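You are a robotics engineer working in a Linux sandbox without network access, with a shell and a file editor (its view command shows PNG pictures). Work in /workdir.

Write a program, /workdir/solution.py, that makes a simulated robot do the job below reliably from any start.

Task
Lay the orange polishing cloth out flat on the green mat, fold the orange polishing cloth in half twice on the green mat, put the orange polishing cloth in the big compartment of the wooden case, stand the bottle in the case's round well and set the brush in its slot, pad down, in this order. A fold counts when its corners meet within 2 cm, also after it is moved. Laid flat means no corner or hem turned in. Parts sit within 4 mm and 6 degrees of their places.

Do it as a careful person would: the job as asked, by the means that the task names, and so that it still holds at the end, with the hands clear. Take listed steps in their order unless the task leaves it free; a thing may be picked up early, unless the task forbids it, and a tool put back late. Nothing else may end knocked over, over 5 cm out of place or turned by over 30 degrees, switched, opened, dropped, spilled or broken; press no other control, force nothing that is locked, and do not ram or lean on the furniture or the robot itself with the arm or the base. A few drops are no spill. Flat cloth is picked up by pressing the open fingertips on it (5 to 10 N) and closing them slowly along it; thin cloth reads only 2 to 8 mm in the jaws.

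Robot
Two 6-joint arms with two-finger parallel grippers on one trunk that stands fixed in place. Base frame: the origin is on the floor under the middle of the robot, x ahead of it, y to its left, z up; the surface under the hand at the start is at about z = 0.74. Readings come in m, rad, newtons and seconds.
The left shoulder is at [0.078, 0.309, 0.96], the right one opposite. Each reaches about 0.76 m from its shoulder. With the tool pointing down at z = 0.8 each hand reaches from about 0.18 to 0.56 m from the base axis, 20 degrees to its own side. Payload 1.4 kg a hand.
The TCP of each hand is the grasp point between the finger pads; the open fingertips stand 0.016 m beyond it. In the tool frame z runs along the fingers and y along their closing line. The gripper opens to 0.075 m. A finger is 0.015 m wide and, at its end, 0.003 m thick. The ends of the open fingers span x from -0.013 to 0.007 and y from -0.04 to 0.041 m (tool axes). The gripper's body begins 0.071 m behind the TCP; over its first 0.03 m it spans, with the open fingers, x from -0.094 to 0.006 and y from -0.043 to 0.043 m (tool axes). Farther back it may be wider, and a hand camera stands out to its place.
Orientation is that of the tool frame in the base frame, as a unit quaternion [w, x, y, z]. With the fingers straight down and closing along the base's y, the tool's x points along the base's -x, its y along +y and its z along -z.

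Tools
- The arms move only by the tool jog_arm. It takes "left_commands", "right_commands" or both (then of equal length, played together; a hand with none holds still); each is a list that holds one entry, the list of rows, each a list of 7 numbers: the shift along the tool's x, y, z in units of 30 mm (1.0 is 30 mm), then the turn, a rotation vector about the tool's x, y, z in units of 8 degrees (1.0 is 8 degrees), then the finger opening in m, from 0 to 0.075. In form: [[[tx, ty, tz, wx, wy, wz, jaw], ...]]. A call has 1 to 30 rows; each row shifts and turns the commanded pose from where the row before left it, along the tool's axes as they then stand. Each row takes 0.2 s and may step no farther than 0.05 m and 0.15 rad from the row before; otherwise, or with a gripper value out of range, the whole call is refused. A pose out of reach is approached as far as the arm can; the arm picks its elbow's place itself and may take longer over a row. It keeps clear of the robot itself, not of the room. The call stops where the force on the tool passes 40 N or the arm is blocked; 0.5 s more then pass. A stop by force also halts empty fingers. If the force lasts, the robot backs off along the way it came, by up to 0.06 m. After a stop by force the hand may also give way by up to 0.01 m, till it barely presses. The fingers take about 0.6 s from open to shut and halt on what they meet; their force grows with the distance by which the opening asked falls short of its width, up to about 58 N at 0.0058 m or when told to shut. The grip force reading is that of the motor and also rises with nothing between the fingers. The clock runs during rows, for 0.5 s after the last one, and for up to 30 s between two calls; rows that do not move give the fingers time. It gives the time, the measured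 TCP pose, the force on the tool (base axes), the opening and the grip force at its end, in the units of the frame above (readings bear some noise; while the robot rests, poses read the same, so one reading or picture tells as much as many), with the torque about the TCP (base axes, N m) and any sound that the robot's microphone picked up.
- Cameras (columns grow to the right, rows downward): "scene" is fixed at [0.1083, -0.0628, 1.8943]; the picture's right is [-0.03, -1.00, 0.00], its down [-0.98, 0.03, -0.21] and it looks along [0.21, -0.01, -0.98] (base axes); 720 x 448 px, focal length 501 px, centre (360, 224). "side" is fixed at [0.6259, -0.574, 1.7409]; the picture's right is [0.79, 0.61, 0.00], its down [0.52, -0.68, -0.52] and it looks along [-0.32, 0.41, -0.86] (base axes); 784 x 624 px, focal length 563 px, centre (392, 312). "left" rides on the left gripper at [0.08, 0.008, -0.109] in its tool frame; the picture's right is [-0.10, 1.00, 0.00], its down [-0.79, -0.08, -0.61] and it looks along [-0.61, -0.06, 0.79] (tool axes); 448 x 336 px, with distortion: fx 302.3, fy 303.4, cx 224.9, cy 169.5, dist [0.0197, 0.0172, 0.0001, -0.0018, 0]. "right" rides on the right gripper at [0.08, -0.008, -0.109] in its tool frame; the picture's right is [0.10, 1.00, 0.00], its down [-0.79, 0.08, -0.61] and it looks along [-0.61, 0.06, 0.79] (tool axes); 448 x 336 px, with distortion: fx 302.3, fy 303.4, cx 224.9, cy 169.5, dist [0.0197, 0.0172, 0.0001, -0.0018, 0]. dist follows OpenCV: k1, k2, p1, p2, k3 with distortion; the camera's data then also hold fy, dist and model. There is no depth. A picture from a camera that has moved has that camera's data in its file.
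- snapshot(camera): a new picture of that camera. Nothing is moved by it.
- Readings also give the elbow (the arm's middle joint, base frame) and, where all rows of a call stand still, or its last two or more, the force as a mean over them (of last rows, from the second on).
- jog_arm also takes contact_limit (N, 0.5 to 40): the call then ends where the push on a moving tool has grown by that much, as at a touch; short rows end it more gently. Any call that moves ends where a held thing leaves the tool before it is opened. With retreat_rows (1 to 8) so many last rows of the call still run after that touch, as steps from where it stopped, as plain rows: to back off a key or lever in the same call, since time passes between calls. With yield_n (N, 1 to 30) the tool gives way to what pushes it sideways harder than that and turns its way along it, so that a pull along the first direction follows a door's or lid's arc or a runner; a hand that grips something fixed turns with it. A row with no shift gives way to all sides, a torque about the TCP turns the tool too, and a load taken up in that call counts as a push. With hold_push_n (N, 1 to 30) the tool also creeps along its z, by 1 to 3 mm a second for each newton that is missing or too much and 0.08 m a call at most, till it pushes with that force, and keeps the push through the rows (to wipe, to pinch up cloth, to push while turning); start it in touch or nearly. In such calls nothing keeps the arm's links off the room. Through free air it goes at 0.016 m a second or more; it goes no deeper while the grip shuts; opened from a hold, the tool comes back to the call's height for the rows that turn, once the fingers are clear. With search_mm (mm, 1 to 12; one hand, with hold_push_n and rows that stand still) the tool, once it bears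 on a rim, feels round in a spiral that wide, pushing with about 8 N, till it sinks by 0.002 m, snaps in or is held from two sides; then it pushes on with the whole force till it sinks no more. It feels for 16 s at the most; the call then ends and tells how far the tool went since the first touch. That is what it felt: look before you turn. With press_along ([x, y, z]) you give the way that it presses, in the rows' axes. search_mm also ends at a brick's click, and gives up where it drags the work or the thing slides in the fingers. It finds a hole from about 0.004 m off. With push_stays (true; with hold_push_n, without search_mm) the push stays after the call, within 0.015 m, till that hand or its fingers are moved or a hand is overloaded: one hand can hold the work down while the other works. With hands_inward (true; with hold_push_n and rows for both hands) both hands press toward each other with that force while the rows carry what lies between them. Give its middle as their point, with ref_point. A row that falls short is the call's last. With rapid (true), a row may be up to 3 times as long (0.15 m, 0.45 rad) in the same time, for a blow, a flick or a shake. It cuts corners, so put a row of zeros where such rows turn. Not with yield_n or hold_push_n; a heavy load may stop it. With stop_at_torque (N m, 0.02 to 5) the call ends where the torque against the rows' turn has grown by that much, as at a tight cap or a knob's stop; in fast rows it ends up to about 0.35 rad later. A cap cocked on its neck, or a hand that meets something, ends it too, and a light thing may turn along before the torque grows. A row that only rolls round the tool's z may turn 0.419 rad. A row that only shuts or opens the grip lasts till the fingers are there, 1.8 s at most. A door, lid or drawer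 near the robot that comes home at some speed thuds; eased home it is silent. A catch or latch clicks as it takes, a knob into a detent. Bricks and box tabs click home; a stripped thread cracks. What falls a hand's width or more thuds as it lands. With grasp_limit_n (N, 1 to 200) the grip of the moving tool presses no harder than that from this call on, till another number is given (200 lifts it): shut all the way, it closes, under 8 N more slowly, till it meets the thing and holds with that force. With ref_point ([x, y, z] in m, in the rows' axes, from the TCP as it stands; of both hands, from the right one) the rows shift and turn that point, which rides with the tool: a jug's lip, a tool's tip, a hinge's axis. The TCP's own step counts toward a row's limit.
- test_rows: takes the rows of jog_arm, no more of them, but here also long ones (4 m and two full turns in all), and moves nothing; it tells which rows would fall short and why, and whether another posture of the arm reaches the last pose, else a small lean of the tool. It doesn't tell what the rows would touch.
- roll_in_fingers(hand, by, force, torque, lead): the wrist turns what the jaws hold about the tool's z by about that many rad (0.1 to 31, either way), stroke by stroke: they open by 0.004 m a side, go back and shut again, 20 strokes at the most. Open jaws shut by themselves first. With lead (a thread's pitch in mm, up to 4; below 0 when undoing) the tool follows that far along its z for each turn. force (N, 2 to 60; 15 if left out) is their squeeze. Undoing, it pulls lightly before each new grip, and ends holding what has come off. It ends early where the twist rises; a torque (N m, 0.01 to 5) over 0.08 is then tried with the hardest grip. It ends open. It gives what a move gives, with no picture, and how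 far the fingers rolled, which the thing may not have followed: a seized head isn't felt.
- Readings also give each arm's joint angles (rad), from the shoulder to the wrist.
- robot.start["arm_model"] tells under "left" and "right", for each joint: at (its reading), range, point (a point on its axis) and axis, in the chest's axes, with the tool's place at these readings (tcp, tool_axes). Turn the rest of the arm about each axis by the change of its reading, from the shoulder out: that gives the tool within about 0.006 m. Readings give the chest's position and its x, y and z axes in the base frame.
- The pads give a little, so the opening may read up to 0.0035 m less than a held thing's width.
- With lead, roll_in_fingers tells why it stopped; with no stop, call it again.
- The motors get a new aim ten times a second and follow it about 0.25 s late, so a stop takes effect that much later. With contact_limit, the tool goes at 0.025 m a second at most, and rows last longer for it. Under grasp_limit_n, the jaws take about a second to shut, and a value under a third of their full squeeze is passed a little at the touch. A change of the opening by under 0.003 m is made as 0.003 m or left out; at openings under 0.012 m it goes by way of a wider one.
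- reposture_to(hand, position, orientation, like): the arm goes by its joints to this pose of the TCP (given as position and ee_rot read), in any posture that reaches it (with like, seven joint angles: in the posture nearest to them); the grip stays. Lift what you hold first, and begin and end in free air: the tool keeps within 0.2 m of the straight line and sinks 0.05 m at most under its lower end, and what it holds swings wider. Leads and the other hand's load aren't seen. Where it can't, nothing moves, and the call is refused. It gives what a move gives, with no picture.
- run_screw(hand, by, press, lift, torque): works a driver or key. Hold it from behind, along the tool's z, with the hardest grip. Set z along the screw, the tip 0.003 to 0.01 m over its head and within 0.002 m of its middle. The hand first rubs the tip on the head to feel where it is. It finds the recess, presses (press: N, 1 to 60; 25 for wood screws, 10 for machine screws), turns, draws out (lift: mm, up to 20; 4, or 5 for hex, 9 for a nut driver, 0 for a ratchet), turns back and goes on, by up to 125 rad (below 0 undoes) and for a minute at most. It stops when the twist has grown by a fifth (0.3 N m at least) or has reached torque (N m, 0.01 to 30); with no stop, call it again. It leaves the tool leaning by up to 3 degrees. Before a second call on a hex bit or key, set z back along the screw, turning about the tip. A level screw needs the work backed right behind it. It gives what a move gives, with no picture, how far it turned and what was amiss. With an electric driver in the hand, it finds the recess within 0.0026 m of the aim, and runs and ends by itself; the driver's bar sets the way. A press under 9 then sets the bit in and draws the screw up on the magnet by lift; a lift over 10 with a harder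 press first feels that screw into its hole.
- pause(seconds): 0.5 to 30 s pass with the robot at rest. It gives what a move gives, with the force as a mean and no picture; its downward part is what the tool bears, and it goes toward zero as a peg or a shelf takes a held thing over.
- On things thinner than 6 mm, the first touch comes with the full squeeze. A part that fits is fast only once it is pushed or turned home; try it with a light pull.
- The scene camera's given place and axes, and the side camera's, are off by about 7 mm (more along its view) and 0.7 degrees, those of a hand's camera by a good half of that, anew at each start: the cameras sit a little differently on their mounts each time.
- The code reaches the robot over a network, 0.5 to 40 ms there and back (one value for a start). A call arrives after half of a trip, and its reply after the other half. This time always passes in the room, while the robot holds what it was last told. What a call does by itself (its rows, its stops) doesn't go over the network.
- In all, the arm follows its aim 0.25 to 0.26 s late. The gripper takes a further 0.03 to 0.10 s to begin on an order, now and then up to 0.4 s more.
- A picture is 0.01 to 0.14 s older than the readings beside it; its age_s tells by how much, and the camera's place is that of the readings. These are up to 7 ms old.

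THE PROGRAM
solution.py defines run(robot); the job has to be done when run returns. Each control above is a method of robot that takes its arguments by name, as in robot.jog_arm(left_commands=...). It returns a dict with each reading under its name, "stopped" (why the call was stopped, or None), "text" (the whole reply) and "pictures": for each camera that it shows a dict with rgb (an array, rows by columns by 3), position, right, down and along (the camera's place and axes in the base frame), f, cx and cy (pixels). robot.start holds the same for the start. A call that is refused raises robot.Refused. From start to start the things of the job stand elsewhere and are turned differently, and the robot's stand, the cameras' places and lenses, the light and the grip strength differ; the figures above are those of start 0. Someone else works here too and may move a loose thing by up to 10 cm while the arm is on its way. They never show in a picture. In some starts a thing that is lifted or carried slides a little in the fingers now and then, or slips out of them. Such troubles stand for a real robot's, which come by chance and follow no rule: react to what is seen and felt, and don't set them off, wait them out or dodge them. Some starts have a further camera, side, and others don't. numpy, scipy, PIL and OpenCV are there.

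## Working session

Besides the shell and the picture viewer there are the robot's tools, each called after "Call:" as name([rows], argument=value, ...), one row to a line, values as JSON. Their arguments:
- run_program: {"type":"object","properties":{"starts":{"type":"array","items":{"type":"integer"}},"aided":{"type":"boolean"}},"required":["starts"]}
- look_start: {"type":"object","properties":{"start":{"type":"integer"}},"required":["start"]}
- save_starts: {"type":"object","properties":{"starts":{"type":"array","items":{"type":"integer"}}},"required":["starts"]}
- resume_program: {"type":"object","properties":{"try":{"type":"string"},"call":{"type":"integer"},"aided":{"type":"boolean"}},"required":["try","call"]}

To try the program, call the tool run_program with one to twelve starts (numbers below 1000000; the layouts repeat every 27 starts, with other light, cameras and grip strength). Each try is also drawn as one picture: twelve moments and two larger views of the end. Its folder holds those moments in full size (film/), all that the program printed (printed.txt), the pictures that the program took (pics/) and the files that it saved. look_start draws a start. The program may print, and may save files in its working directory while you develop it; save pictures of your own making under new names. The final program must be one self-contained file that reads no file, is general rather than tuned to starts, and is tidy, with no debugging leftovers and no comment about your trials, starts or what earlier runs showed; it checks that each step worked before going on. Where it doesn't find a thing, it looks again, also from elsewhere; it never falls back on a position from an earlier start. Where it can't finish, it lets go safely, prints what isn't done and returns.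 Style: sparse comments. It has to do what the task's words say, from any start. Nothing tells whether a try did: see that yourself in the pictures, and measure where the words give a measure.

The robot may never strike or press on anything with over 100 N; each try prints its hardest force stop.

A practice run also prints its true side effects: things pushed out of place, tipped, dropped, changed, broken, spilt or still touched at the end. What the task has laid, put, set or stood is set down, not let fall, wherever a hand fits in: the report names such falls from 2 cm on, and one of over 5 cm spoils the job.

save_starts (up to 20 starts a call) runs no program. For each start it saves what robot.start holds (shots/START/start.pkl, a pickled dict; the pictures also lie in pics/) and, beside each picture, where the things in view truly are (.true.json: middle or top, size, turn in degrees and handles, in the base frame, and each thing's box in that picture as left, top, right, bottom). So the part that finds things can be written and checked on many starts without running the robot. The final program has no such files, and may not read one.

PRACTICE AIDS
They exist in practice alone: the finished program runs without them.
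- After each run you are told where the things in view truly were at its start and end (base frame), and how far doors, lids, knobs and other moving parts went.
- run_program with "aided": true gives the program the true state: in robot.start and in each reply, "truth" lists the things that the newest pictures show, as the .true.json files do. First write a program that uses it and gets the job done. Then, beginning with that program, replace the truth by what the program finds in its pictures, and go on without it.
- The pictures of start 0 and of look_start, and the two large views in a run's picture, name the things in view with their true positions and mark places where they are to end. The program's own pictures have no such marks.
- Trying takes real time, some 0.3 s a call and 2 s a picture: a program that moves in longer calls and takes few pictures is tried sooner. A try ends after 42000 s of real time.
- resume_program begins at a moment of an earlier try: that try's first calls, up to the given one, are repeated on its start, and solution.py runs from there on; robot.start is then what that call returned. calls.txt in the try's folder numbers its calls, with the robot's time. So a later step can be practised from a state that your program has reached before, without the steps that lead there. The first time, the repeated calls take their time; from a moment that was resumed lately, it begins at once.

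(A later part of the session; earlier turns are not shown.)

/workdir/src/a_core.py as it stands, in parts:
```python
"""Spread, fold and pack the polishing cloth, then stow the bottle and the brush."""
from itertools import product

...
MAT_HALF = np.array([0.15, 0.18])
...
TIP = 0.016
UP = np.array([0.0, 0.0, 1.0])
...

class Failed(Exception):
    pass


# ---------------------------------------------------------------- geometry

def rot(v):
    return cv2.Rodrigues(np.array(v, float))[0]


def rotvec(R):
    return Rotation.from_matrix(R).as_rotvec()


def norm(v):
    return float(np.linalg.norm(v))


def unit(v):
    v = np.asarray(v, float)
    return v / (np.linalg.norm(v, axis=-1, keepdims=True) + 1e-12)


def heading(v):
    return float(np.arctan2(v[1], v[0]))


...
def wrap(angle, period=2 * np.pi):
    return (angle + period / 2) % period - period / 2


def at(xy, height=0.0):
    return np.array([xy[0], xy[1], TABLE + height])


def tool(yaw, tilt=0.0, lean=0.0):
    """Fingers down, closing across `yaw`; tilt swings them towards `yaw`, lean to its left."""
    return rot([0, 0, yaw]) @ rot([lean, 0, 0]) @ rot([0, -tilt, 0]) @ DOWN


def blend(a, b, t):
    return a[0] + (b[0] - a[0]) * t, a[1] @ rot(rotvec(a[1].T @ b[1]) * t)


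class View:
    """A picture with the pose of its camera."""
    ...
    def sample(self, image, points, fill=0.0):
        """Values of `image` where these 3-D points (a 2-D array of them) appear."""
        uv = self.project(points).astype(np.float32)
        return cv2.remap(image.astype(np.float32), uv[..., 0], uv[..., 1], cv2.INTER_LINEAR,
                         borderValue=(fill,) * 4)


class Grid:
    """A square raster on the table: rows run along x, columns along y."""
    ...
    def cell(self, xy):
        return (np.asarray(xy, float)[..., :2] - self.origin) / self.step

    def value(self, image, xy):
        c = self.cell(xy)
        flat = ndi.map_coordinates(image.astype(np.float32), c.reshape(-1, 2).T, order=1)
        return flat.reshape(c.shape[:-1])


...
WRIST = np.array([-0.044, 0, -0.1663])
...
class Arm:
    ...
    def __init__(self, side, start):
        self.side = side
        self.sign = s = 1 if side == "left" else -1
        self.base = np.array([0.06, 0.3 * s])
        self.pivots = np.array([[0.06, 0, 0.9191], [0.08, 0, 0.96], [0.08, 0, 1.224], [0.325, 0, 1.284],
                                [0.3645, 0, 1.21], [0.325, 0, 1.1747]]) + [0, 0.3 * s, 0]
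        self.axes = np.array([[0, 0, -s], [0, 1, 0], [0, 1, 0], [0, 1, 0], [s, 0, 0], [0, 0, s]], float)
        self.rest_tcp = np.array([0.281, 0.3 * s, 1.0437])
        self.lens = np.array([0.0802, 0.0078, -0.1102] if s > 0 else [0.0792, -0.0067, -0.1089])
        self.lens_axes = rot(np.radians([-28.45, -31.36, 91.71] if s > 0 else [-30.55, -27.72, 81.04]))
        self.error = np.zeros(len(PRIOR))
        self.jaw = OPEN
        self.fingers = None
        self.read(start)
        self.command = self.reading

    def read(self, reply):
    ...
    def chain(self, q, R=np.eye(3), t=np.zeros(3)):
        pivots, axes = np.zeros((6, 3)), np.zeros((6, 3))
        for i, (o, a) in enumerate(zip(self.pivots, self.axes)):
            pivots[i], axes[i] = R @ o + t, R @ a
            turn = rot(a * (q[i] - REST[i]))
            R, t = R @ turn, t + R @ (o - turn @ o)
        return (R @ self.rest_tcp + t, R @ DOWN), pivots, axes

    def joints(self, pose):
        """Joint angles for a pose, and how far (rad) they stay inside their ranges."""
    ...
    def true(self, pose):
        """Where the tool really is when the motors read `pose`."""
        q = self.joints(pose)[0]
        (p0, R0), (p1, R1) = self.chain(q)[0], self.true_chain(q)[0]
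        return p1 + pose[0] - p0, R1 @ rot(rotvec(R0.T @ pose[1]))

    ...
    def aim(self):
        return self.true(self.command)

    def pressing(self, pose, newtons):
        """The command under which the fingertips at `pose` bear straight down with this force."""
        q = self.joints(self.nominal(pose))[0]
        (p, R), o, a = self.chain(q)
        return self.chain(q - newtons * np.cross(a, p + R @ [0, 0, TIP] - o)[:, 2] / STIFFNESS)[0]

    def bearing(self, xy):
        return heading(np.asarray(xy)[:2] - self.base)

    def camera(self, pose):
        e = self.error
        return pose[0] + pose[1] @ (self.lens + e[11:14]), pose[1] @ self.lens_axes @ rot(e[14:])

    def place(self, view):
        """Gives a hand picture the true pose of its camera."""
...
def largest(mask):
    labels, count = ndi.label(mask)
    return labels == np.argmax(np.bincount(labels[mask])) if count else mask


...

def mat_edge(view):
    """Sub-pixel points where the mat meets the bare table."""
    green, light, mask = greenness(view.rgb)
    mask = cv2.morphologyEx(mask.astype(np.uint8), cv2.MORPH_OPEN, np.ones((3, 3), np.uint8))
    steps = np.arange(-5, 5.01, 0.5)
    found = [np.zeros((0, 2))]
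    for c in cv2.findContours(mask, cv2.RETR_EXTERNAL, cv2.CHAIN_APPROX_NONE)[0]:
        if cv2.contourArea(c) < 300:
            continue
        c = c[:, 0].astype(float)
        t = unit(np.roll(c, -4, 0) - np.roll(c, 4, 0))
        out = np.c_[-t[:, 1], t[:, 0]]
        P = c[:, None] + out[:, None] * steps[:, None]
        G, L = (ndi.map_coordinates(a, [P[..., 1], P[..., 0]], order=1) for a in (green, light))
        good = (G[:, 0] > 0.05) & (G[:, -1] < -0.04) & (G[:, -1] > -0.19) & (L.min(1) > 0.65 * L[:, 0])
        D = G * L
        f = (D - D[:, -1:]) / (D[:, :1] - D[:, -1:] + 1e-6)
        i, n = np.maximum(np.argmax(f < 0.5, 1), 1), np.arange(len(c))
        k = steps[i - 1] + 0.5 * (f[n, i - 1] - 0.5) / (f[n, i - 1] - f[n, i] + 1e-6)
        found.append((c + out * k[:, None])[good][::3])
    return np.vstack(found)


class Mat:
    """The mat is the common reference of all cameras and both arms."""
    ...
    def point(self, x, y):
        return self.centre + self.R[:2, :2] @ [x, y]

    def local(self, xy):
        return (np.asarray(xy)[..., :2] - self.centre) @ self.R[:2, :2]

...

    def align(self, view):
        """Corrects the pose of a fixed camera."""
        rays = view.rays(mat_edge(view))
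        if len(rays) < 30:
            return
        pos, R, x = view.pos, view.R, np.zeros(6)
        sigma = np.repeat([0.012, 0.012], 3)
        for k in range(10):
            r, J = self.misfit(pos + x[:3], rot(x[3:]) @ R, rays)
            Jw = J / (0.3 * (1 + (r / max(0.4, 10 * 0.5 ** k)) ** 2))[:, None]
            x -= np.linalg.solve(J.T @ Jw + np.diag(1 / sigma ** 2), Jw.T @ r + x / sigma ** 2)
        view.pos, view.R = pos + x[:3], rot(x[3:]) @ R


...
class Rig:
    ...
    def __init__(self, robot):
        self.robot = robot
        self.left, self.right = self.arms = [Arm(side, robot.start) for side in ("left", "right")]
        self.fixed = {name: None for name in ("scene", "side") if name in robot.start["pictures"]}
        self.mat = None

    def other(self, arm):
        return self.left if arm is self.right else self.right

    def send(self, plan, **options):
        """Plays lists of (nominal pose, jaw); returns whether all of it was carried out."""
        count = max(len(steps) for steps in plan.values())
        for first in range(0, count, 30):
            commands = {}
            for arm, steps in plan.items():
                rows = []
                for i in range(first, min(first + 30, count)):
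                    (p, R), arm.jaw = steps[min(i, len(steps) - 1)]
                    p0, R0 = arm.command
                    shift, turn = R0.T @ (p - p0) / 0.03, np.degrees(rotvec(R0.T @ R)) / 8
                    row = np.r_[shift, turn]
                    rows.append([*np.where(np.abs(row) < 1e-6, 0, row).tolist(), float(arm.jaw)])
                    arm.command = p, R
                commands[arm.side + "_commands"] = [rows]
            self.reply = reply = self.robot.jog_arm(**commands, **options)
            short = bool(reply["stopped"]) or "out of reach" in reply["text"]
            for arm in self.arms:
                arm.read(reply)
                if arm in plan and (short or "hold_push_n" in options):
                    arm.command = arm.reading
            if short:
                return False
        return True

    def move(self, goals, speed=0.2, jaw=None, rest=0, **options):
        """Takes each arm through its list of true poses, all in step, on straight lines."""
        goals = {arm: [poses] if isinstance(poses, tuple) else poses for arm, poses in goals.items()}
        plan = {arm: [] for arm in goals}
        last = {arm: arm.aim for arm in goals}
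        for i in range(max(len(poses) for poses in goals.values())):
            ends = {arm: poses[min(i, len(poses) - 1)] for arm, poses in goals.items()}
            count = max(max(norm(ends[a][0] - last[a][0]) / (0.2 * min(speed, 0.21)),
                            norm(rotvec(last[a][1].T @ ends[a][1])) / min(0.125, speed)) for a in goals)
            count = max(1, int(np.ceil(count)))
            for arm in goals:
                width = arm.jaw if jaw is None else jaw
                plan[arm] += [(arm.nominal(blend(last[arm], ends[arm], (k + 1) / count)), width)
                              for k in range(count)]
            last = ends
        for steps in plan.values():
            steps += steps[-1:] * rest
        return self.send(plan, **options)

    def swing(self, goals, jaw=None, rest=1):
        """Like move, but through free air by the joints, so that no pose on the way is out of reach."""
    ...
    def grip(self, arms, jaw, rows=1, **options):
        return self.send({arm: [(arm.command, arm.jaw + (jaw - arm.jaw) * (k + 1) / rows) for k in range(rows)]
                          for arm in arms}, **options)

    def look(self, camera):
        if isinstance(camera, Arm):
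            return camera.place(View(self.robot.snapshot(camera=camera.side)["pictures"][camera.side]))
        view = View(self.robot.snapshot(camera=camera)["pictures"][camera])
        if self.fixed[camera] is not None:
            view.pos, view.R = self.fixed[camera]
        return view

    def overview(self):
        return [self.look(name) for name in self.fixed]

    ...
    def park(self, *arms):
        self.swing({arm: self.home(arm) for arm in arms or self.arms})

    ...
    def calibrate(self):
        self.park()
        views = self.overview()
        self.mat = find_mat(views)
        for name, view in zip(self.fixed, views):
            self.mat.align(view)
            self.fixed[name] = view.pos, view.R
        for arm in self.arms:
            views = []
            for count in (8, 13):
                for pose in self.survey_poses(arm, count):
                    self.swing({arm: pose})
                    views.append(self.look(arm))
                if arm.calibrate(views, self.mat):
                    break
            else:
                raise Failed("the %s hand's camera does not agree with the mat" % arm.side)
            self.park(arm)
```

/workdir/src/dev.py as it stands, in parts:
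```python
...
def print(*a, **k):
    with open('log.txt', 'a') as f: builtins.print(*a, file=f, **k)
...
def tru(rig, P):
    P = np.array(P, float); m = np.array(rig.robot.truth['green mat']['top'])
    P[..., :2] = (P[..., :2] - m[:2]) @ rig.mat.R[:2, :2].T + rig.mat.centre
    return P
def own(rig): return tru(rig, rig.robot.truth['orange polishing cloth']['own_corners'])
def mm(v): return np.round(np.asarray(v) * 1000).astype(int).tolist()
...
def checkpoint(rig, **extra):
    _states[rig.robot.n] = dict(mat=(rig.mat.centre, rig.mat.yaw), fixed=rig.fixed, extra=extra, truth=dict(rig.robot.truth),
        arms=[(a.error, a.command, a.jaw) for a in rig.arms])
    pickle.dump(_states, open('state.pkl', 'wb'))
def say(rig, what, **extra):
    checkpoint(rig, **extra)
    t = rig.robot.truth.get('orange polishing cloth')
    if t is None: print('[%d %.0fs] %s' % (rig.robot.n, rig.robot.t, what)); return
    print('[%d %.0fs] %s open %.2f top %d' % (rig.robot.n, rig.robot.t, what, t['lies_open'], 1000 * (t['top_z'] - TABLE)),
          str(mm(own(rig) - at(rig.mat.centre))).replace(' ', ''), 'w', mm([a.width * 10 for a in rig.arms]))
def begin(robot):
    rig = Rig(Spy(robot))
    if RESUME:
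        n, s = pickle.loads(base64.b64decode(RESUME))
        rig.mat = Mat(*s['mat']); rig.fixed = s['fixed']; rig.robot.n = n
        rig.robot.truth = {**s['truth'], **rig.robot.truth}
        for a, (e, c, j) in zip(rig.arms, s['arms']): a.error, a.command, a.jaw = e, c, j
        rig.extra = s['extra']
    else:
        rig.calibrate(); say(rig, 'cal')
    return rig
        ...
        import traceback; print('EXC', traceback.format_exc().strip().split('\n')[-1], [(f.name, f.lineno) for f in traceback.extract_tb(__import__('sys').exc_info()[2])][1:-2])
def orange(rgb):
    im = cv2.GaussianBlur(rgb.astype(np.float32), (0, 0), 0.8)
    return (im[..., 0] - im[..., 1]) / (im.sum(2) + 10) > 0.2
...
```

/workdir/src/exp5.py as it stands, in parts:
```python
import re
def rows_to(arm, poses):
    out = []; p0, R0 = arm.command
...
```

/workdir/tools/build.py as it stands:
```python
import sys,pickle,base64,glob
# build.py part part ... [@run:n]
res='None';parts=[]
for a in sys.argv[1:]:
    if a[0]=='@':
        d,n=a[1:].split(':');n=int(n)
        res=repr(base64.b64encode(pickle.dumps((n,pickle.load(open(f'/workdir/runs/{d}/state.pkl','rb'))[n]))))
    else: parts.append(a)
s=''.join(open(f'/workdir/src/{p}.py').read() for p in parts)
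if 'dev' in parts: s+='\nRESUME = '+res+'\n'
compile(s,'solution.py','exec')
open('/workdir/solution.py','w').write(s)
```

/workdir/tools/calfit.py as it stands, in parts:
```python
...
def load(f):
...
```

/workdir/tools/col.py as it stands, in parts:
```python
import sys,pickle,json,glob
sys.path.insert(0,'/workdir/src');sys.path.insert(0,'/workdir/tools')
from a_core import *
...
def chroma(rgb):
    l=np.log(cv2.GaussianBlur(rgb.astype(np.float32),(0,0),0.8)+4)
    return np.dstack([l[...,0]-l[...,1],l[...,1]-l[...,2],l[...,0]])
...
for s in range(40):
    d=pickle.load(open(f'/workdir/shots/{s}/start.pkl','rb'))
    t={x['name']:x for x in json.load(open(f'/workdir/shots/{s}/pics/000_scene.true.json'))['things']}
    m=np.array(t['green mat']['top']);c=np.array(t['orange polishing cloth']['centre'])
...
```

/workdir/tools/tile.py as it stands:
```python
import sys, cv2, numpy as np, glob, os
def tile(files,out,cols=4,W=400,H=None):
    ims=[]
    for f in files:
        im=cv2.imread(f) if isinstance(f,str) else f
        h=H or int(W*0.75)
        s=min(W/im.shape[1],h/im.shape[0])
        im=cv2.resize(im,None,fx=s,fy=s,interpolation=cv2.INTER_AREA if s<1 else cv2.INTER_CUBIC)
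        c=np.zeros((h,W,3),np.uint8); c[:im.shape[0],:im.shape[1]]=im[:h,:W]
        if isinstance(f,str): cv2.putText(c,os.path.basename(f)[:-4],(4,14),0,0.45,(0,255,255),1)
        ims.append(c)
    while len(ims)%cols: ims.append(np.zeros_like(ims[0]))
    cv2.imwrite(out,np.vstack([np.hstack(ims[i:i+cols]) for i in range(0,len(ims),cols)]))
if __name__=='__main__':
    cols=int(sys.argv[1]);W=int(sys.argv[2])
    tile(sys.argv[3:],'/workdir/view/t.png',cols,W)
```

View /workdir/view/t.png

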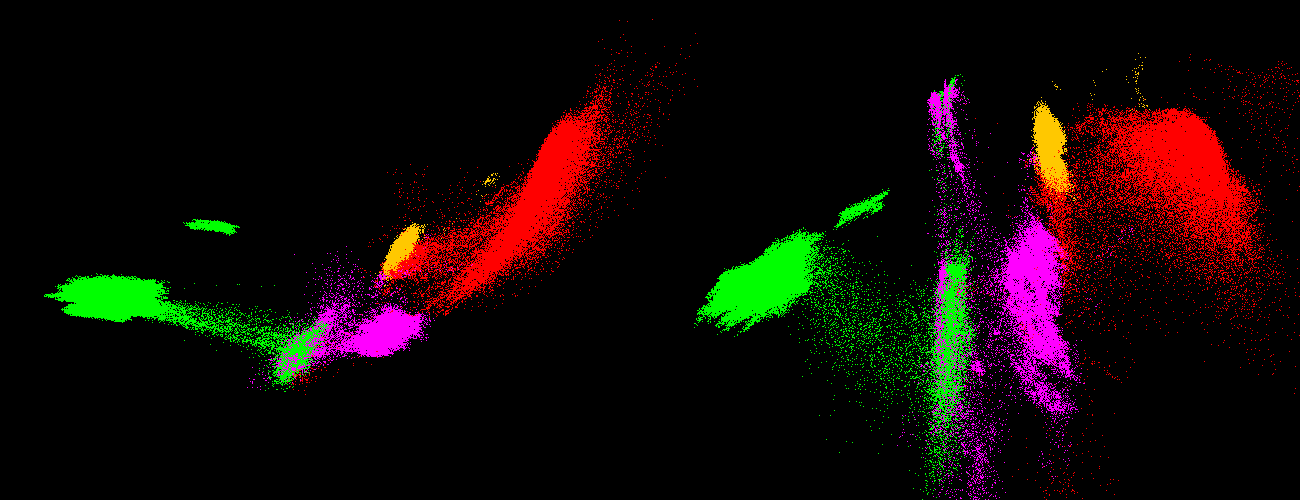

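```bash
cd /workdir && python3 - <<'E'
s=open('src/a_core.py').read()
a=s.index("    def send(self, plan"); b=s.index("    def move(self, goals")
s=s[:a]+'''    def send(self, plan, **options):
        """Plays lists of (nominal pose, jaw); returns whether all of it was carried out."""
        steps = [{arm: own[min(i, len(own) - 1)] for arm, own in plan.items()}
                 for i in range(max(len(own) for own in plan.values()))]
        resumed = 0
        while steps:
            rows, reached = {arm: [] for arm in plan}, []
            done = 0
            while done < len(steps) and len(reached) < 30:
                parts = 1
                for arm, ((p, R), _) in steps[done].items():
                    p0, R0 = arm.command
                    parts = max(parts, np.ceil(max(norm(p - p0) / 0.048, norm(rotvec(R0.T @ R)) / 0.145)))
                for arm, (pose, arm.jaw) in steps[done].items():
                    (p0, R0), (p, R) = arm.command, blend(arm.command, pose, 1 / parts)
                    row = np.r_[R0.T @ (p - p0) / 0.03, np.degrees(rotvec(R0.T @ R)) / 8]
                    rows[arm].append([*np.where(np.abs(row) < 1e-6, 0, row).tolist(), float(arm.jaw)])
                    arm.command = p, R
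                reached.append(done)
                done += parts == 1
            reply = self.robot.jog_arm(**{arm.side + "_commands": [rows[arm]] for arm in plan}, **options)
            short = bool(reply["stopped"]) or "out of reach" in reply["text"]
            for arm in self.arms:
                arm.read(reply)
                if arm in plan and (short or "hold_push_n" in options):
                    arm.command = arm.reading
            for arm in self.arms:
                if arm.holding and arm.width < arm.holding:
                    arm.holding = 0.0
                    raise Slipped("the %s hand lost its hold" % arm.side)
            if short:
                row = re.search(r"row (\\d+)", str(reply["stopped"]))
                resumed += 1
                if "left the tool" not in str(reply["stopped"]) or resumed > 3:
                    return False
                done = reached[min(int(row.group(1)) if row else 1, len(reached)) - 1]
            steps = steps[done:]
        return True

'''+s[b:]
s=s.replace('''class Failed(Exception):
    pass
''','''class Failed(Exception):
    pass


class Slipped(Failed):
    pass
''')
s=s.replace("from itertools import product","import re\nfrom itertools import product")
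s=s.replace("        self.fingers = None\n","        self.holding = 0.0\n        self.body = 0.0\n        self.wood = None\n")
s=s.replace('''        if isinstance(camera, Arm):
            return camera.place(View(self.robot.snapshot(camera=camera.side)["pictures"][camera.side]))
        view = View(self.robot.snapshot(camera=camera)["pictures"][camera])
        if self.fixed[camera] is not None:
            view.pos, view.R = self.fixed[camera]
        return view
''','''        name = camera.side if isinstance(camera, Arm) else camera
        view = View(self.robot.snapshot(camera=name)["pictures"][name])
        view.wood = self.wood.get(name)
        if isinstance(camera, Arm):
            camera.place(view)
        elif self.fixed[name] is not None:
            view.pos, view.R = self.fixed[name]
        return view
''')
s=s.replace("        self.wood = None\n","")
s=s.replace("        self.mat = None\n","        self.mat = None\n        self.wood = {}\n        self.obstacles = []\n")
s=s.replace("            self.fixed[name] = view.pos, view.R\n","            self.fixed[name] = view.pos, view.R\n            self.wood[name] = self.mat.table_colour([view])\n")
s=s.replace("            self.park(arm)","            self.wood[arm.side] = self.mat.table_colour(views)\n            self.park(arm)")
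s=s.replace('''def mat_edge(view):''','''def chroma(rgb, blur=0.7):
    """Redness, yellowness and brightness, all as logarithms."""
    log = np.log(cv2.GaussianBlur(rgb.astype(np.float32), (0, 0), blur) + 4)
    return np.dstack([log[..., 0] - log[..., 1], log[..., 1] - log[..., 2], log[..., 0]])


def mat_edge(view):''')
s=s.replace('''    def align(self, view):''','''    def table_colour(self, views):
        grid = Grid(self.centre, 0.3, 0.004)
        over = (np.abs(self.local(grid.xy)) - MAT_HALF).max(-1)
        ring = (over > 0.015) & (over < 0.08) & (self.local(grid.xy)[..., 0] > -0.1)
        seen = np.vstack([v.sample(chroma(v.rgb), grid.points(), np.nan)[ring] for v in views])
        seen = seen[np.isfinite(seen[:, 0])]
        return np.median(seen[(seen[:, 0] > 0.08) & (seen[:, 0] < 0.42) & (seen[:, 2] > 4.3)], 0)

    def align(self, view):''')
open('src/a_core.py','w').write(s)
s=open('src/dev.py').read()
s=s.replace("fixed=rig.fixed,","fixed=rig.fixed, wood=rig.wood, obstacles=rig.obstacles,").replace("(a.error, a.command, a.jaw)","(a.error, a.command, a.jaw, a.holding, a.body)")
s=s.replace("for a, (e, c, j) in zip(rig.arms, s['arms']): a.error, a.command, a.jaw = e, c, j","for a, z in zip(rig.arms, s['arms']): a.error, a.command, a.jaw, a.holding, a.body = z\n        rig.wood, rig.obstacles = s['wood'], s['obstacles']")
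s=s[:s.index("def orange(")]
s+='''_data = []
def keep(rig, label, views, **extra):
    t = rig.robot.truth.get('orange polishing cloth')
    _data.append(dict(label=label, n=rig.robot.n, views=[dict(v.__dict__) for v in views], mat=(rig.mat.centre, rig.mat.yaw), own=own(rig) if t else None,
                      truth=dict(rig.robot.truth), tips=[tip(a) if a.holding else None for a in rig.arms], **extra))
    pickle.dump(_data[-1], open('d%03d.pkl' % len(_data), 'wb'))
'''
open('src/dev.py','w').write(s)
E
cat > src/b_hands.py <<'E'


# ---------------------------------------------------------------- fingertips on the table

POINT = np.array([0.005, 0, TIP])
HULL = np.array([[0.115, 0.03, -0.085], [0.115, -0.03, -0.085], [-0.094, 0.043, -0.071],
                 [-0.094, -0.043, -0.071], [0.006, 0.043, -0.071], [0.006, -0.043, -0.071]])
BALLS = np.array([[-0.01, 0, -0.035, 0.028], [-0.045, 0, -0.1, 0.055], [-0.045, 0, -0.165, 0.067],
                  [-0.05, 0, -0.23, 0.065], [0.085, 0, -0.11, 0.035]])
ROLL = 1.8


def tipped(xy, height, R):
    """The pose that puts the fingertips at this place."""
    return at(xy, height) - R @ POINT, R


def tip(arm):
    p, R = arm.pose
    return p + R @ POINT - at([0, 0])


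def facing(R):
    """The yaw of an orientation, whatever its lean."""
    axis = np.cross(R[:, 2], -UP)
    upright = rot(unit(axis) * np.arctan2(norm(axis), -R[2, 2])) @ R
    return heading(-upright[:, 0])


def clear(rig, pose):
    """Whether the gripper's body and camera keep off the table, the things on it and the trunk."""
    p, R = pose
    hull = p + HULL @ R.T - at([0, 0])
    floor = np.zeros(len(hull))
    for centre, half, top in rig.obstacles:
        floor = np.where((np.abs(hull[:, :2] - centre) < half + 0.02).all(1), np.maximum(floor, top), floor)
    wrist = p + R @ WRIST
    return (hull[:, 2] - floor).min() > 0.008 and (wrist[0] > 0.22 or wrist[2] > 1.03)


def apart(poses):
    """The gap between the two hands."""
    sets = []
    for arm, (p, R) in poses.items():
        pivots = arm.chain(arm.joints((p, R))[0])[1]
        sets.append((np.vstack([p + BALLS[:, :3] @ R.T, pivots[3], (pivots[2] + pivots[3]) / 2]),
                     np.r_[BALLS[:, 3], 0.053, 0.045]))
    (a, ra), (b, rb) = sets
    return (np.linalg.norm(a[:, None] - b, axis=2) - ra[:, None] - rb).min()


def rollable(arm, xy, yaw):
    return arm.bearing(xy) + np.clip(wrap(yaw - arm.bearing(xy)), -ROLL, ROLL)


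def reach(rig, arm, xy, height, yaw, least=0.0):
    """Fingertips at this place, leaning outward by `least` or as much more as is needed."""
    out = arm.bearing(xy)
    axis = np.array([np.sin(out), -np.cos(out), 0])
    upright, best = tool(rollable(arm, xy, yaw)), None
    for tilt in np.r_[np.arange(least, 1.45, 0.04), np.arange(least - 0.04, -0.6, -0.04)]:
        pose = tipped(xy, height, rot(tilt * axis) @ upright)
        margin = arm.margin(pose) if clear(rig, pose) else -9
        if margin > 0.12:
            return pose
        if best is None or margin > best[0]:
            best = margin, pose
    return best[1]


def carry(rig, paths, speed=0.2, least=0.3, **options):
    """Takes fingertips through waypoints (x, y, height, yaw)."""
    last = {arm: np.r_[arm.aim[0] + arm.aim[1] @ POINT - at([0, 0]), facing(arm.aim[1])] for arm in paths}
    tilt = {arm: np.arccos(min(1, -arm.aim[1][2, 2])) for arm in paths}
    goals = {arm: [] for arm in paths}
    for i in range(max(len(path) for path in paths.values())):
        ends = {arm: np.array(path[min(i, len(path) - 1)], float) for arm, path in paths.items()}
        for arm in paths:
            for w in (last[arm], ends[arm]):
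                w[3] = rollable(arm, w, w[3])
        count = max(max(norm(ends[a][:3] - last[a][:3]) / (0.2 * speed), abs(ends[a][3] - last[a][3]) / 0.11)
                    for a in paths)
        count = max(1, int(np.ceil(count)))
        for arm, k in product(paths, range(count)):
            w = last[arm] + (ends[arm] - last[arm]) * (k + 1) / count
            tilt[arm] += np.clip(least - tilt[arm], -0.07, 0.07)
            goals[arm].append(reach(rig, arm, w[:2], w[2], w[3], tilt[arm]))
        last = ends
    return rig.move(goals, speed=0.21, **options)


def pinch_tool(rig, arm, xy, ridge, slack=0.7, least=0.0, beside=None):
    """An orientation that sets both fingertips down, about `ridge` running between them, or None."""
    out, other = arm.bearing(xy), rig.other(arm)
    options = product((0, np.pi), np.linspace(-slack, slack, 2 * int(slack / 0.1) + 1), np.arange(least, 0.66, 0.05))
    for flip, turn, tilt in sorted(options, key=lambda o: abs(o[1]) + 1.2 * o[2]
                                   + 0.3 * abs(wrap(ridge + o[0] + o[1] - out))):
        yaw = ridge + flip + turn
        if abs(wrap(yaw - out)) < ROLL:
            R = tool(yaw, tilt * np.sign(np.cos(yaw - out)))
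            low = tipped(xy, 0, R)
            if (arm.margin(low) > 0.12 and arm.margin(tipped(xy, 0.04, R)) > 0.1 and clear(rig, low)
                    and apart({arm: low, other: beside or other.aim}) > 0.02):
                return R
    return None


def hover(rig, places, gap, height=0.08):
    poses = {}
    for arm, (xy, R) in places.items():
        poses[arm] = tipped(xy, height, R)
        if arm.margin(poses[arm]) < 0.05:
            poses[arm] = reach(rig, arm, xy, height, facing(R), np.arccos(min(1, -R[2, 2])))
    return rig.swing(poses, jaw=gap)


def pinch(rig, places, gap=0.032, push=8.0, floor=0.0):
    """Each arm presses its open fingertips on the cloth at its (xy, orientation) and shuts them."""
    down = {arm: [tipped(xy, floor + h, R) for h in (0.04, 0.008)] for arm, (xy, R) in places.items()}
    if not rig.move(down, speed=0.12, jaw=gap):
        return False
    rig.send({arm: [(arm.pressing(tipped(xy, floor, R), f), gap) for f in np.linspace(0, push, 5)]
              for arm, (xy, R) in places.items()})
    rig.grip(list(places), 0, rows=4)
    rig.move({arm: tipped(xy, floor + 0.02, R) for arm, (xy, R) in places.items()}, speed=0.1)
    for arm in places:
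        arm.holding = 0.0007 if arm.width > 0.0007 else 0.0
    return all(arm.holding for arm in places)


def let_go(rig, arms, gap=0.03):
    for arm in arms:
        arm.holding = 0.0
    rig.grip(arms, gap)
    carry(rig, {arm: [[*tip(arm)[:2], tip(arm)[2] + 0.07, facing(arm.aim[1])]] for arm in arms}, speed=0.15)
E
cat > src/c_see.py <<'E'


# ---------------------------------------------------------------- seeing the cloth

SIDE = 0.25


def grow(mask, size):
    return cv2.dilate(mask.astype(np.uint8), np.ones((size, size), np.uint8)) > 0


def cloth_pixels(view):
    """Masks of the cloth and of the bare table or mat; everything else hides the table."""
    red, yellow, light = np.moveaxis(chroma(view.rgb) - view.wood, -1, 0)
    cloth = (red > 0.09 + 0.3 * np.maximum(yellow, 0)) & (light > -1.2)
    mat = red < -0.42
    border = grow(cloth, 5) & grow(mat, 5)
    cloth |= border & (red > -0.1) & (yellow > -0.25) & ~grow(~cloth & ~border & (np.abs(red) < 0.1), 3)
    bare = (mat | border | (np.abs(red - 0.3 * yellow) < 0.1) & (yellow > -0.17)) & ~cloth
    return cloth, bare


class Corner:
    """A bend of the outline, with straight lines fitted to both its sides."""

    def __init__(self, shape, index):
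        ring, step = shape.ring, shape.spacing
        self.index = index
        self.sides, self.lengths, lines, rough, known = [], [], [], [], []
        for sense in (1, -1):
            run = (index + sense * np.arange(int(0.27 / step))) % len(ring)
            near = slice(int(0.007 / step), int(0.034 / step))
            mean, along = fit_line(ring[run[near]])
            lines.append((mean, along))
            rough.append(np.std(cross(along, ring[run[near]] - mean)))
            known.append(shape.sure[run[:near.stop]].mean())
            length = 0.034
            while length < 0.26 and shape.sure[run[int(length / step)]]:
                points = ring[run[near.start:int((length + 0.008) / step)]]
                mean, along = fit_line(points)
                if np.abs(cross(along, points - mean)).max() > 0.002 + 0.015 * length:
                    break
                length += 0.008
            self.sides.append(lines[-1][1])
            self.lengths.append(length)
        (p, u), (q, v) = lines
        self.angle = np.arccos(np.clip(u @ v, -1, 1))
        self.xy = p + u * cross(q - p, v) / cross(u, v) if abs(cross(u, v)) > 0.3 else ring[index]
        self.inward = unit(u + v)
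        self.blunt = np.linalg.norm(ring - self.xy, axis=1).min()
        self.rough, self.known = max(rough), min(known)
        self.cost = ((self.angle - np.pi / 2) / 0.17) ** 2 + (self.blunt / (0.001 + shape.grain)) ** 2
        self.cost += (self.rough / 0.0007) ** 2 + 10 * (1 - self.known) + sum(0.03 / n for n in self.lengths)


def cross(a, b):
    return a[..., 0] * b[..., 1] - a[..., 1] * b[..., 0]


def fit_line(points):
    mean = points.mean(0)
    along = np.linalg.svd(points - mean, full_matrices=False)[2][0]
    return mean, along * np.sign(along @ (points[-1] - points[0]) + 1e-12)


class Shape:
    """The cloth's outline on the table, as these views show it."""

    def __init__(self, views, grid, hidden=(), height=0.001):
        self.grid, points = grid, grid.points(height)
        seen, free = [], []
        for view in views:
            cloth, bare = cloth_pixels(view)
            seen.append(view.sample(cv2.GaussianBlur(cloth.astype(np.float32), (0, 0), 0.6), points))
            free.append(view.sample(cv2.GaussianBlur(bare.astype(np.float32), (0, 0), 0.6), points))
        self.grain = min(norm(v.pos - points[len(points) // 2, len(points) // 2]) / v.K[0, 0] for v in views)
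        self.bare = np.max(free, 0) > 0.5
        mask = (np.max(seen, 0) > 0.5) & ~self.bare
        for centre, half, _ in hidden:
            mask &= (np.abs(grid.xy - centre) > half).any(-1)
        self.mask = ndi.binary_fill_holes(largest(ndi.binary_opening(mask, iterations=1)))
        self.area = self.mask.sum() * grid.step ** 2
        self.corners = []
        if self.area < 0.001:
            return
        self.centre = grid.xy[self.mask].mean(0)
        ring = cv2.findContours(self.mask.astype(np.uint8), cv2.RETR_EXTERNAL, cv2.CHAIN_APPROX_NONE)[0][0][:, 0, ::-1]
        ring = ndi.gaussian_filter1d(grid.origin + ring * grid.step, 1.0, axis=0, mode="wrap")
        run = np.r_[0, np.cumsum(np.linalg.norm(np.roll(ring, -1, 0) - ring, axis=1))]
        self.spacing = 0.001
        even = np.arange(0, run[-1], self.spacing)
        ring = np.stack([np.interp(even, run, np.r_[c, c[0]]) for c in ring.T], 1)
        self.ring = ring = ring if cross(ring, np.roll(ring, -1, 0)).sum() > 0 else ring[::-1]
        along = unit(np.roll(ring, -8, 0) - np.roll(ring, 8, 0))
        self.inward = np.c_[-along[:, 1], along[:, 0]]
        self.sure = grid.value(self.bare, ring - self.inward * (0.002 + 1.5 * self.grain)) > 0.5
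        ahead, behind = unit(np.roll(ring, -18, 0) - ring), unit(ring - np.roll(ring, 18, 0))
        bend = np.arctan2(cross(behind, ahead), (behind * ahead).sum(1))
        peaks = np.nonzero((bend > 0.6) & (bend == ndi.maximum_filter1d(bend, 25, mode="wrap")))[0]
        self.corners = sorted((Corner(self, i) for i in peaks), key=lambda c: c.cost)
E
cat > tools/drawshape.py <<'E'
import sys,pickle,glob,json,os
sys.path.insert(0,'/workdir/tools')
from tile import tile
src=''.join(open(f'/workdir/src/{p}.py').read() for p in os.environ.get('PARTS','a_core b_hands c_see').split())
exec(compile(src,'all','exec'))
def mkview(d):
    v=View.__new__(View);v.__dict__.update(d);return v
def draw(sh,view,own=None,text='',W=300,n=4,half=None):
    g=sh.grid
    im=np.ascontiguousarray(view.sample(view.rgb,g.points())[::-1,::-1,::-1].astype(np.uint8))
    N=len(im)-1
    px=lambda p:tuple(int(round(16*x)) for x in (N-g.cell(p))[::-1])
    if sh.area>=0.001:
        for p,s in zip(sh.ring[::2],sh.sure[::2]): cv2.circle(im,px(p),0,(255,255,255) if s else (255,0,0),-1,8,4)
    if own is not None:
        for p in own: cv2.circle(im,px(p),40,(0,0,0) if p[2]<0.745 else (255,0,255),-1,8,4)
    for c in sh.corners[:n]:
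        for u in c.sides: cv2.line(im,px(c.xy),px(c.xy+u*0.02),(0,255,255),1,8,4)
        cv2.putText(im,'%.1f'%c.cost,tuple(x//16 for x in px(c.xy-c.inward*0.015)),0,0.42,(255,255,0),1)
    if half and sh.area>=0.001:
        h=int(half/g.step);u,v=[int(np.clip(x//16,h,N-h)) for x in px(sh.centre)];im=im[v-h:v+h,u-h:u+h]
    im=cv2.resize(im,(W,W),interpolation=cv2.INTER_AREA if len(im)>W else cv2.INTER_CUBIC)
    cv2.putText(im,text,(3,12),0,0.42,(0,255,255),1)
    return im
if __name__=='__main__':
    ims=[]
    for s in range(24):
        d=pickle.load(open(f'/workdir/shots/{s}/start.pkl','rb'))
        t={x['name']:x for x in json.load(open(f'/workdir/shots/{s}/pics/000_scene.true.json'))['things']}
        m=Mat(t['green mat']['top'][:2],0.0);vs=[View(d['pictures'][c]) for c in ('scene','side')]
        for v in vs: m.align(v);v.wood=m.table_colour([v])
        sh=Shape(vs[:1],Grid(m.point(0,-0.2),0.38,0.0015))
        ims.append(draw(sh,vs[0],np.array(t['orange polishing cloth']['own_corners']),str(s),W=220,half=0.16))
    tile(ims,'/workdir/view/t.png',6,220,220)
E
python3 tools/drawshape.py
```

```text
(no output)
```

View /workdir/view/t.png

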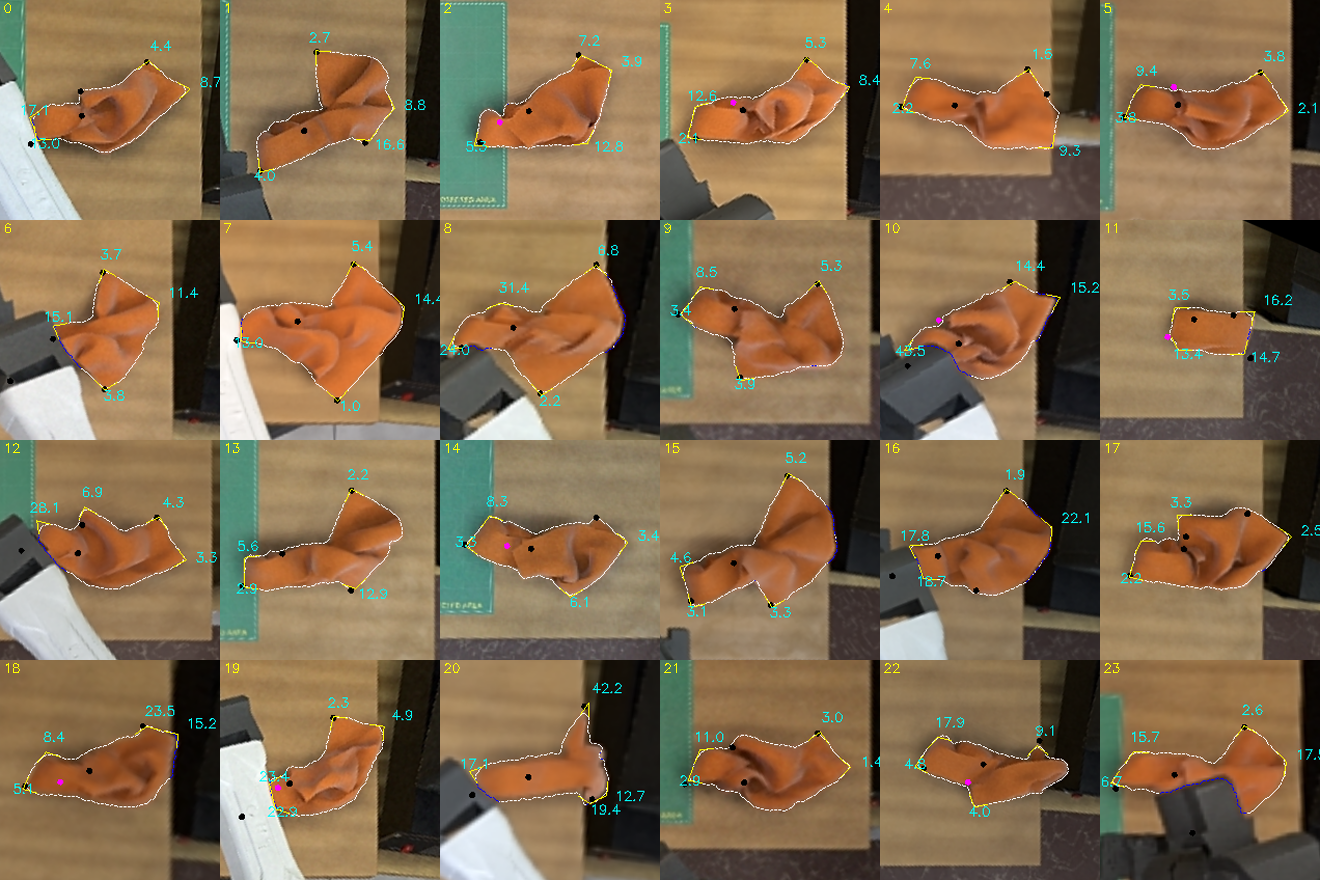

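```bash
cd /workdir && cat > src/d_spread.py <<'E'


# ---------------------------------------------------------------- spreading the cloth

INSET = 0.024
SPAN = 0.203


def survey(rig, views=None):
    views = views or rig.overview()
    shape = Shape(views, Grid(rig.mat.point(0, -0.1), 0.48, 0.0015), rig.obstacles)
    keep(rig, 'survey', views)  # DEV
    return shape


def take(rig, arm, xy, inward, corner=True):
    """Pinches the cloth just inside this point of its outline, after a close look at it."""
    for attempt in range(3):
        ridge = heading(inward)
        R = pinch_tool(rig, arm, xy + inward * INSET, ridge, 0.7 if corner else 1.5)
        if R is None or not hover(rig, {arm: (xy + inward * INSET, R)}, 0.032):
            return False
        view = rig.look(arm)
        close = Shape([view], Grid(xy, 0.09, 0.0007), rig.obstacles)
        keep(rig, 'close', [view], xy=xy, corner=corner)  # DEV
        if close.area < 0.001 or np.linalg.norm(close.ring - xy, axis=1).min() > 0.02:
            return False
        near = [c for c in close.corners if norm(c.xy - xy) < 0.015 and c.known > 0.5]
        if corner and near:
            xy, inward = near[0].xy, near[0].inward
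        else:
            i = np.argmin(np.linalg.norm(close.ring - xy, axis=1))
            xy, inward = close.ring[i], close.inward[i]
        spot = xy + inward * ((INSET if corner else 0.016) + 0.004 * attempt)
        R = pinch_tool(rig, arm, spot, heading(inward), 0.7 if corner else 1.5)
        if R is None:
            return False
        ok = pinch(rig, {arm: (spot, R)})
        print('   take', arm.side, 'corner' if corner else 'edge', mm(xy - rig.mat.centre), 'cost %.1f' % near[0].cost if near else '-', 'miss', mm(np.linalg.norm(_data[-1]['own'][:, :2] - xy, axis=1).min()), 'turn %.1f tilt %.2f' % (wrap(heading(inward) - facing(R)), np.arccos(-R[2, 2])), ok, arm.width)  # DEV
        if ok:
            arm.body = wrap(heading(inward) - facing(R))
            return True
        let_go(rig, [arm])
    return False


def trail(rig, arm, length=0.33):
    """Lets the cloth hang from one hand and draws it out on the table towards the other arm."""
    mat, s = rig.mat, arm.sign
    start = mat.point(-0.10, -0.12 * s + (s < 0) * 0.04)
    start[1] = np.clip(start[1], -0.16, 0.06)
    along = unit([0.42, 0.9 * s])
    yaw = heading(-along) - arm.body
    end = start + along * (length + 0.04)
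    here = tip(arm)
    carry(rig, {arm: [[*(here[:2] + start) / 2, length - 0.05, yaw], [*start, length + 0.03, yaw]]}, rest=2)
    carry(rig, {arm: [[*end, 0.04, yaw]]}, speed=0.15, least=0.45)


def lay(rig, span, start, end, depth, inward):
    """Lets the cloth hang between both hands and draws it down on the mat from `start` to `end`."""
    mat = rig.mat
    middle = np.clip(-mat.centre[1], -0.045, 0.045)
    sense = np.sign(end - start)

    def line(x, height, span):
        return {arm: [[*mat.point(x, middle + arm.sign * span / 2), height, -arm.sign * inward - arm.body]]
                for arm in rig.arms}

    now = norm((tip(rig.left) - tip(rig.right))[:2])
    carry(rig, line(start + 0.05 * sense, depth + 0.02, min(now, span)), least=0.4)
    carry(rig, line(start, depth + 0.01, span), least=0.4, rest=2)
    say(rig, '  hang %.3f' % norm(tip(rig.left) - tip(rig.right)))  # DEV
    carry(rig, line(end, 0.012, span), speed=0.15, least=0.4)


def release(rig, arm):
    let_go(rig, [arm])
    rig.park(arm)


def spread(rig):
    mat = rig.mat
    shape = survey(rig)
    holder = rig.right
    for c in shape.corners:
        if take(rig, holder, c.xy, c.inward):
            break
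    else:
        raise Failed("no hold")
    folded = False
    trail(rig, holder)
    for _ in range(6):
        free = rig.other(holder)
        shape = survey(rig)
        grip = tip(holder)[:2]
        far = np.linalg.norm(shape.ring - grip, axis=1)
        say(rig, '%s %s far %.3f' % (holder.side, 'folded' if folded else 'trail', far.max()))  # DEV
        print('   corners', [(mm(c.xy - mat.centre), mm(norm(c.xy - grip)), round(c.cost, 1), mm(c.lengths), 'T' if np.linalg.norm(own(rig)[:, :2] - c.xy, axis=1).min() < 0.01 else '') for c in shape.corners[:3]])  # DEV
        if folded:
            options = [c for c in shape.corners if abs(norm(c.xy - grip) - 0.225) < 0.03 and c.cost < 12
                       and max(u @ unit(grip - c.xy) for u in c.sides) > 0.96 and c.xy[0] < grip[0] - 0.1]
            if options and take(rig, free, options[0].xy, options[0].inward):
                lay(rig, SPAN, 0.17, -0.11, 0.24, np.pi / 4)
                let_go(rig, rig.arms)
                rig.park()
                survey(rig)
                say(rig, 'square')
                return
            rig.park(free)
            trail(rig, holder)
            folded = False
            continue
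        tail = int(np.argmax(far))
        if far[tail] > 0.305:
            i = min(((tail + k) % len(far) for k in (-75, 75)), key=lambda i: norm(shape.ring[i] - free.base))
            ok, loose = take(rig, free, shape.ring[i], shape.inward[i], False), free
        else:
            options = [c for c in shape.corners if norm(c.xy - grip) > far[tail] - 0.04]
            xy, inward = (options[0].xy, options[0].inward) if options else (shape.ring[tail], shape.inward[tail])
            ok, loose = take(rig, free, xy, inward), holder
        if not ok:
            rig.park(free)
            trail(rig, holder, min(0.33, far[tail] + 0.01))
            continue
        lay(rig, norm((tip(free) - tip(holder))[:2]) + 0.015, -0.17, 0.09, 0.22, np.pi / 2)
        release(rig, loose)
        holder, folded = rig.other(loose), True
E
cat > src/exp8.py <<'E'
def main(robot):
    rig = begin(robot)
    rig.obstacles = [(rig.mat.point(-0.04, 0.365), np.array([0.0975, 0.1675]), 0.035)]
    spread(rig)
E
python3 tools/build.py a_core b_hands c_see d_spread dev exp8
```

```text
(no output)
```

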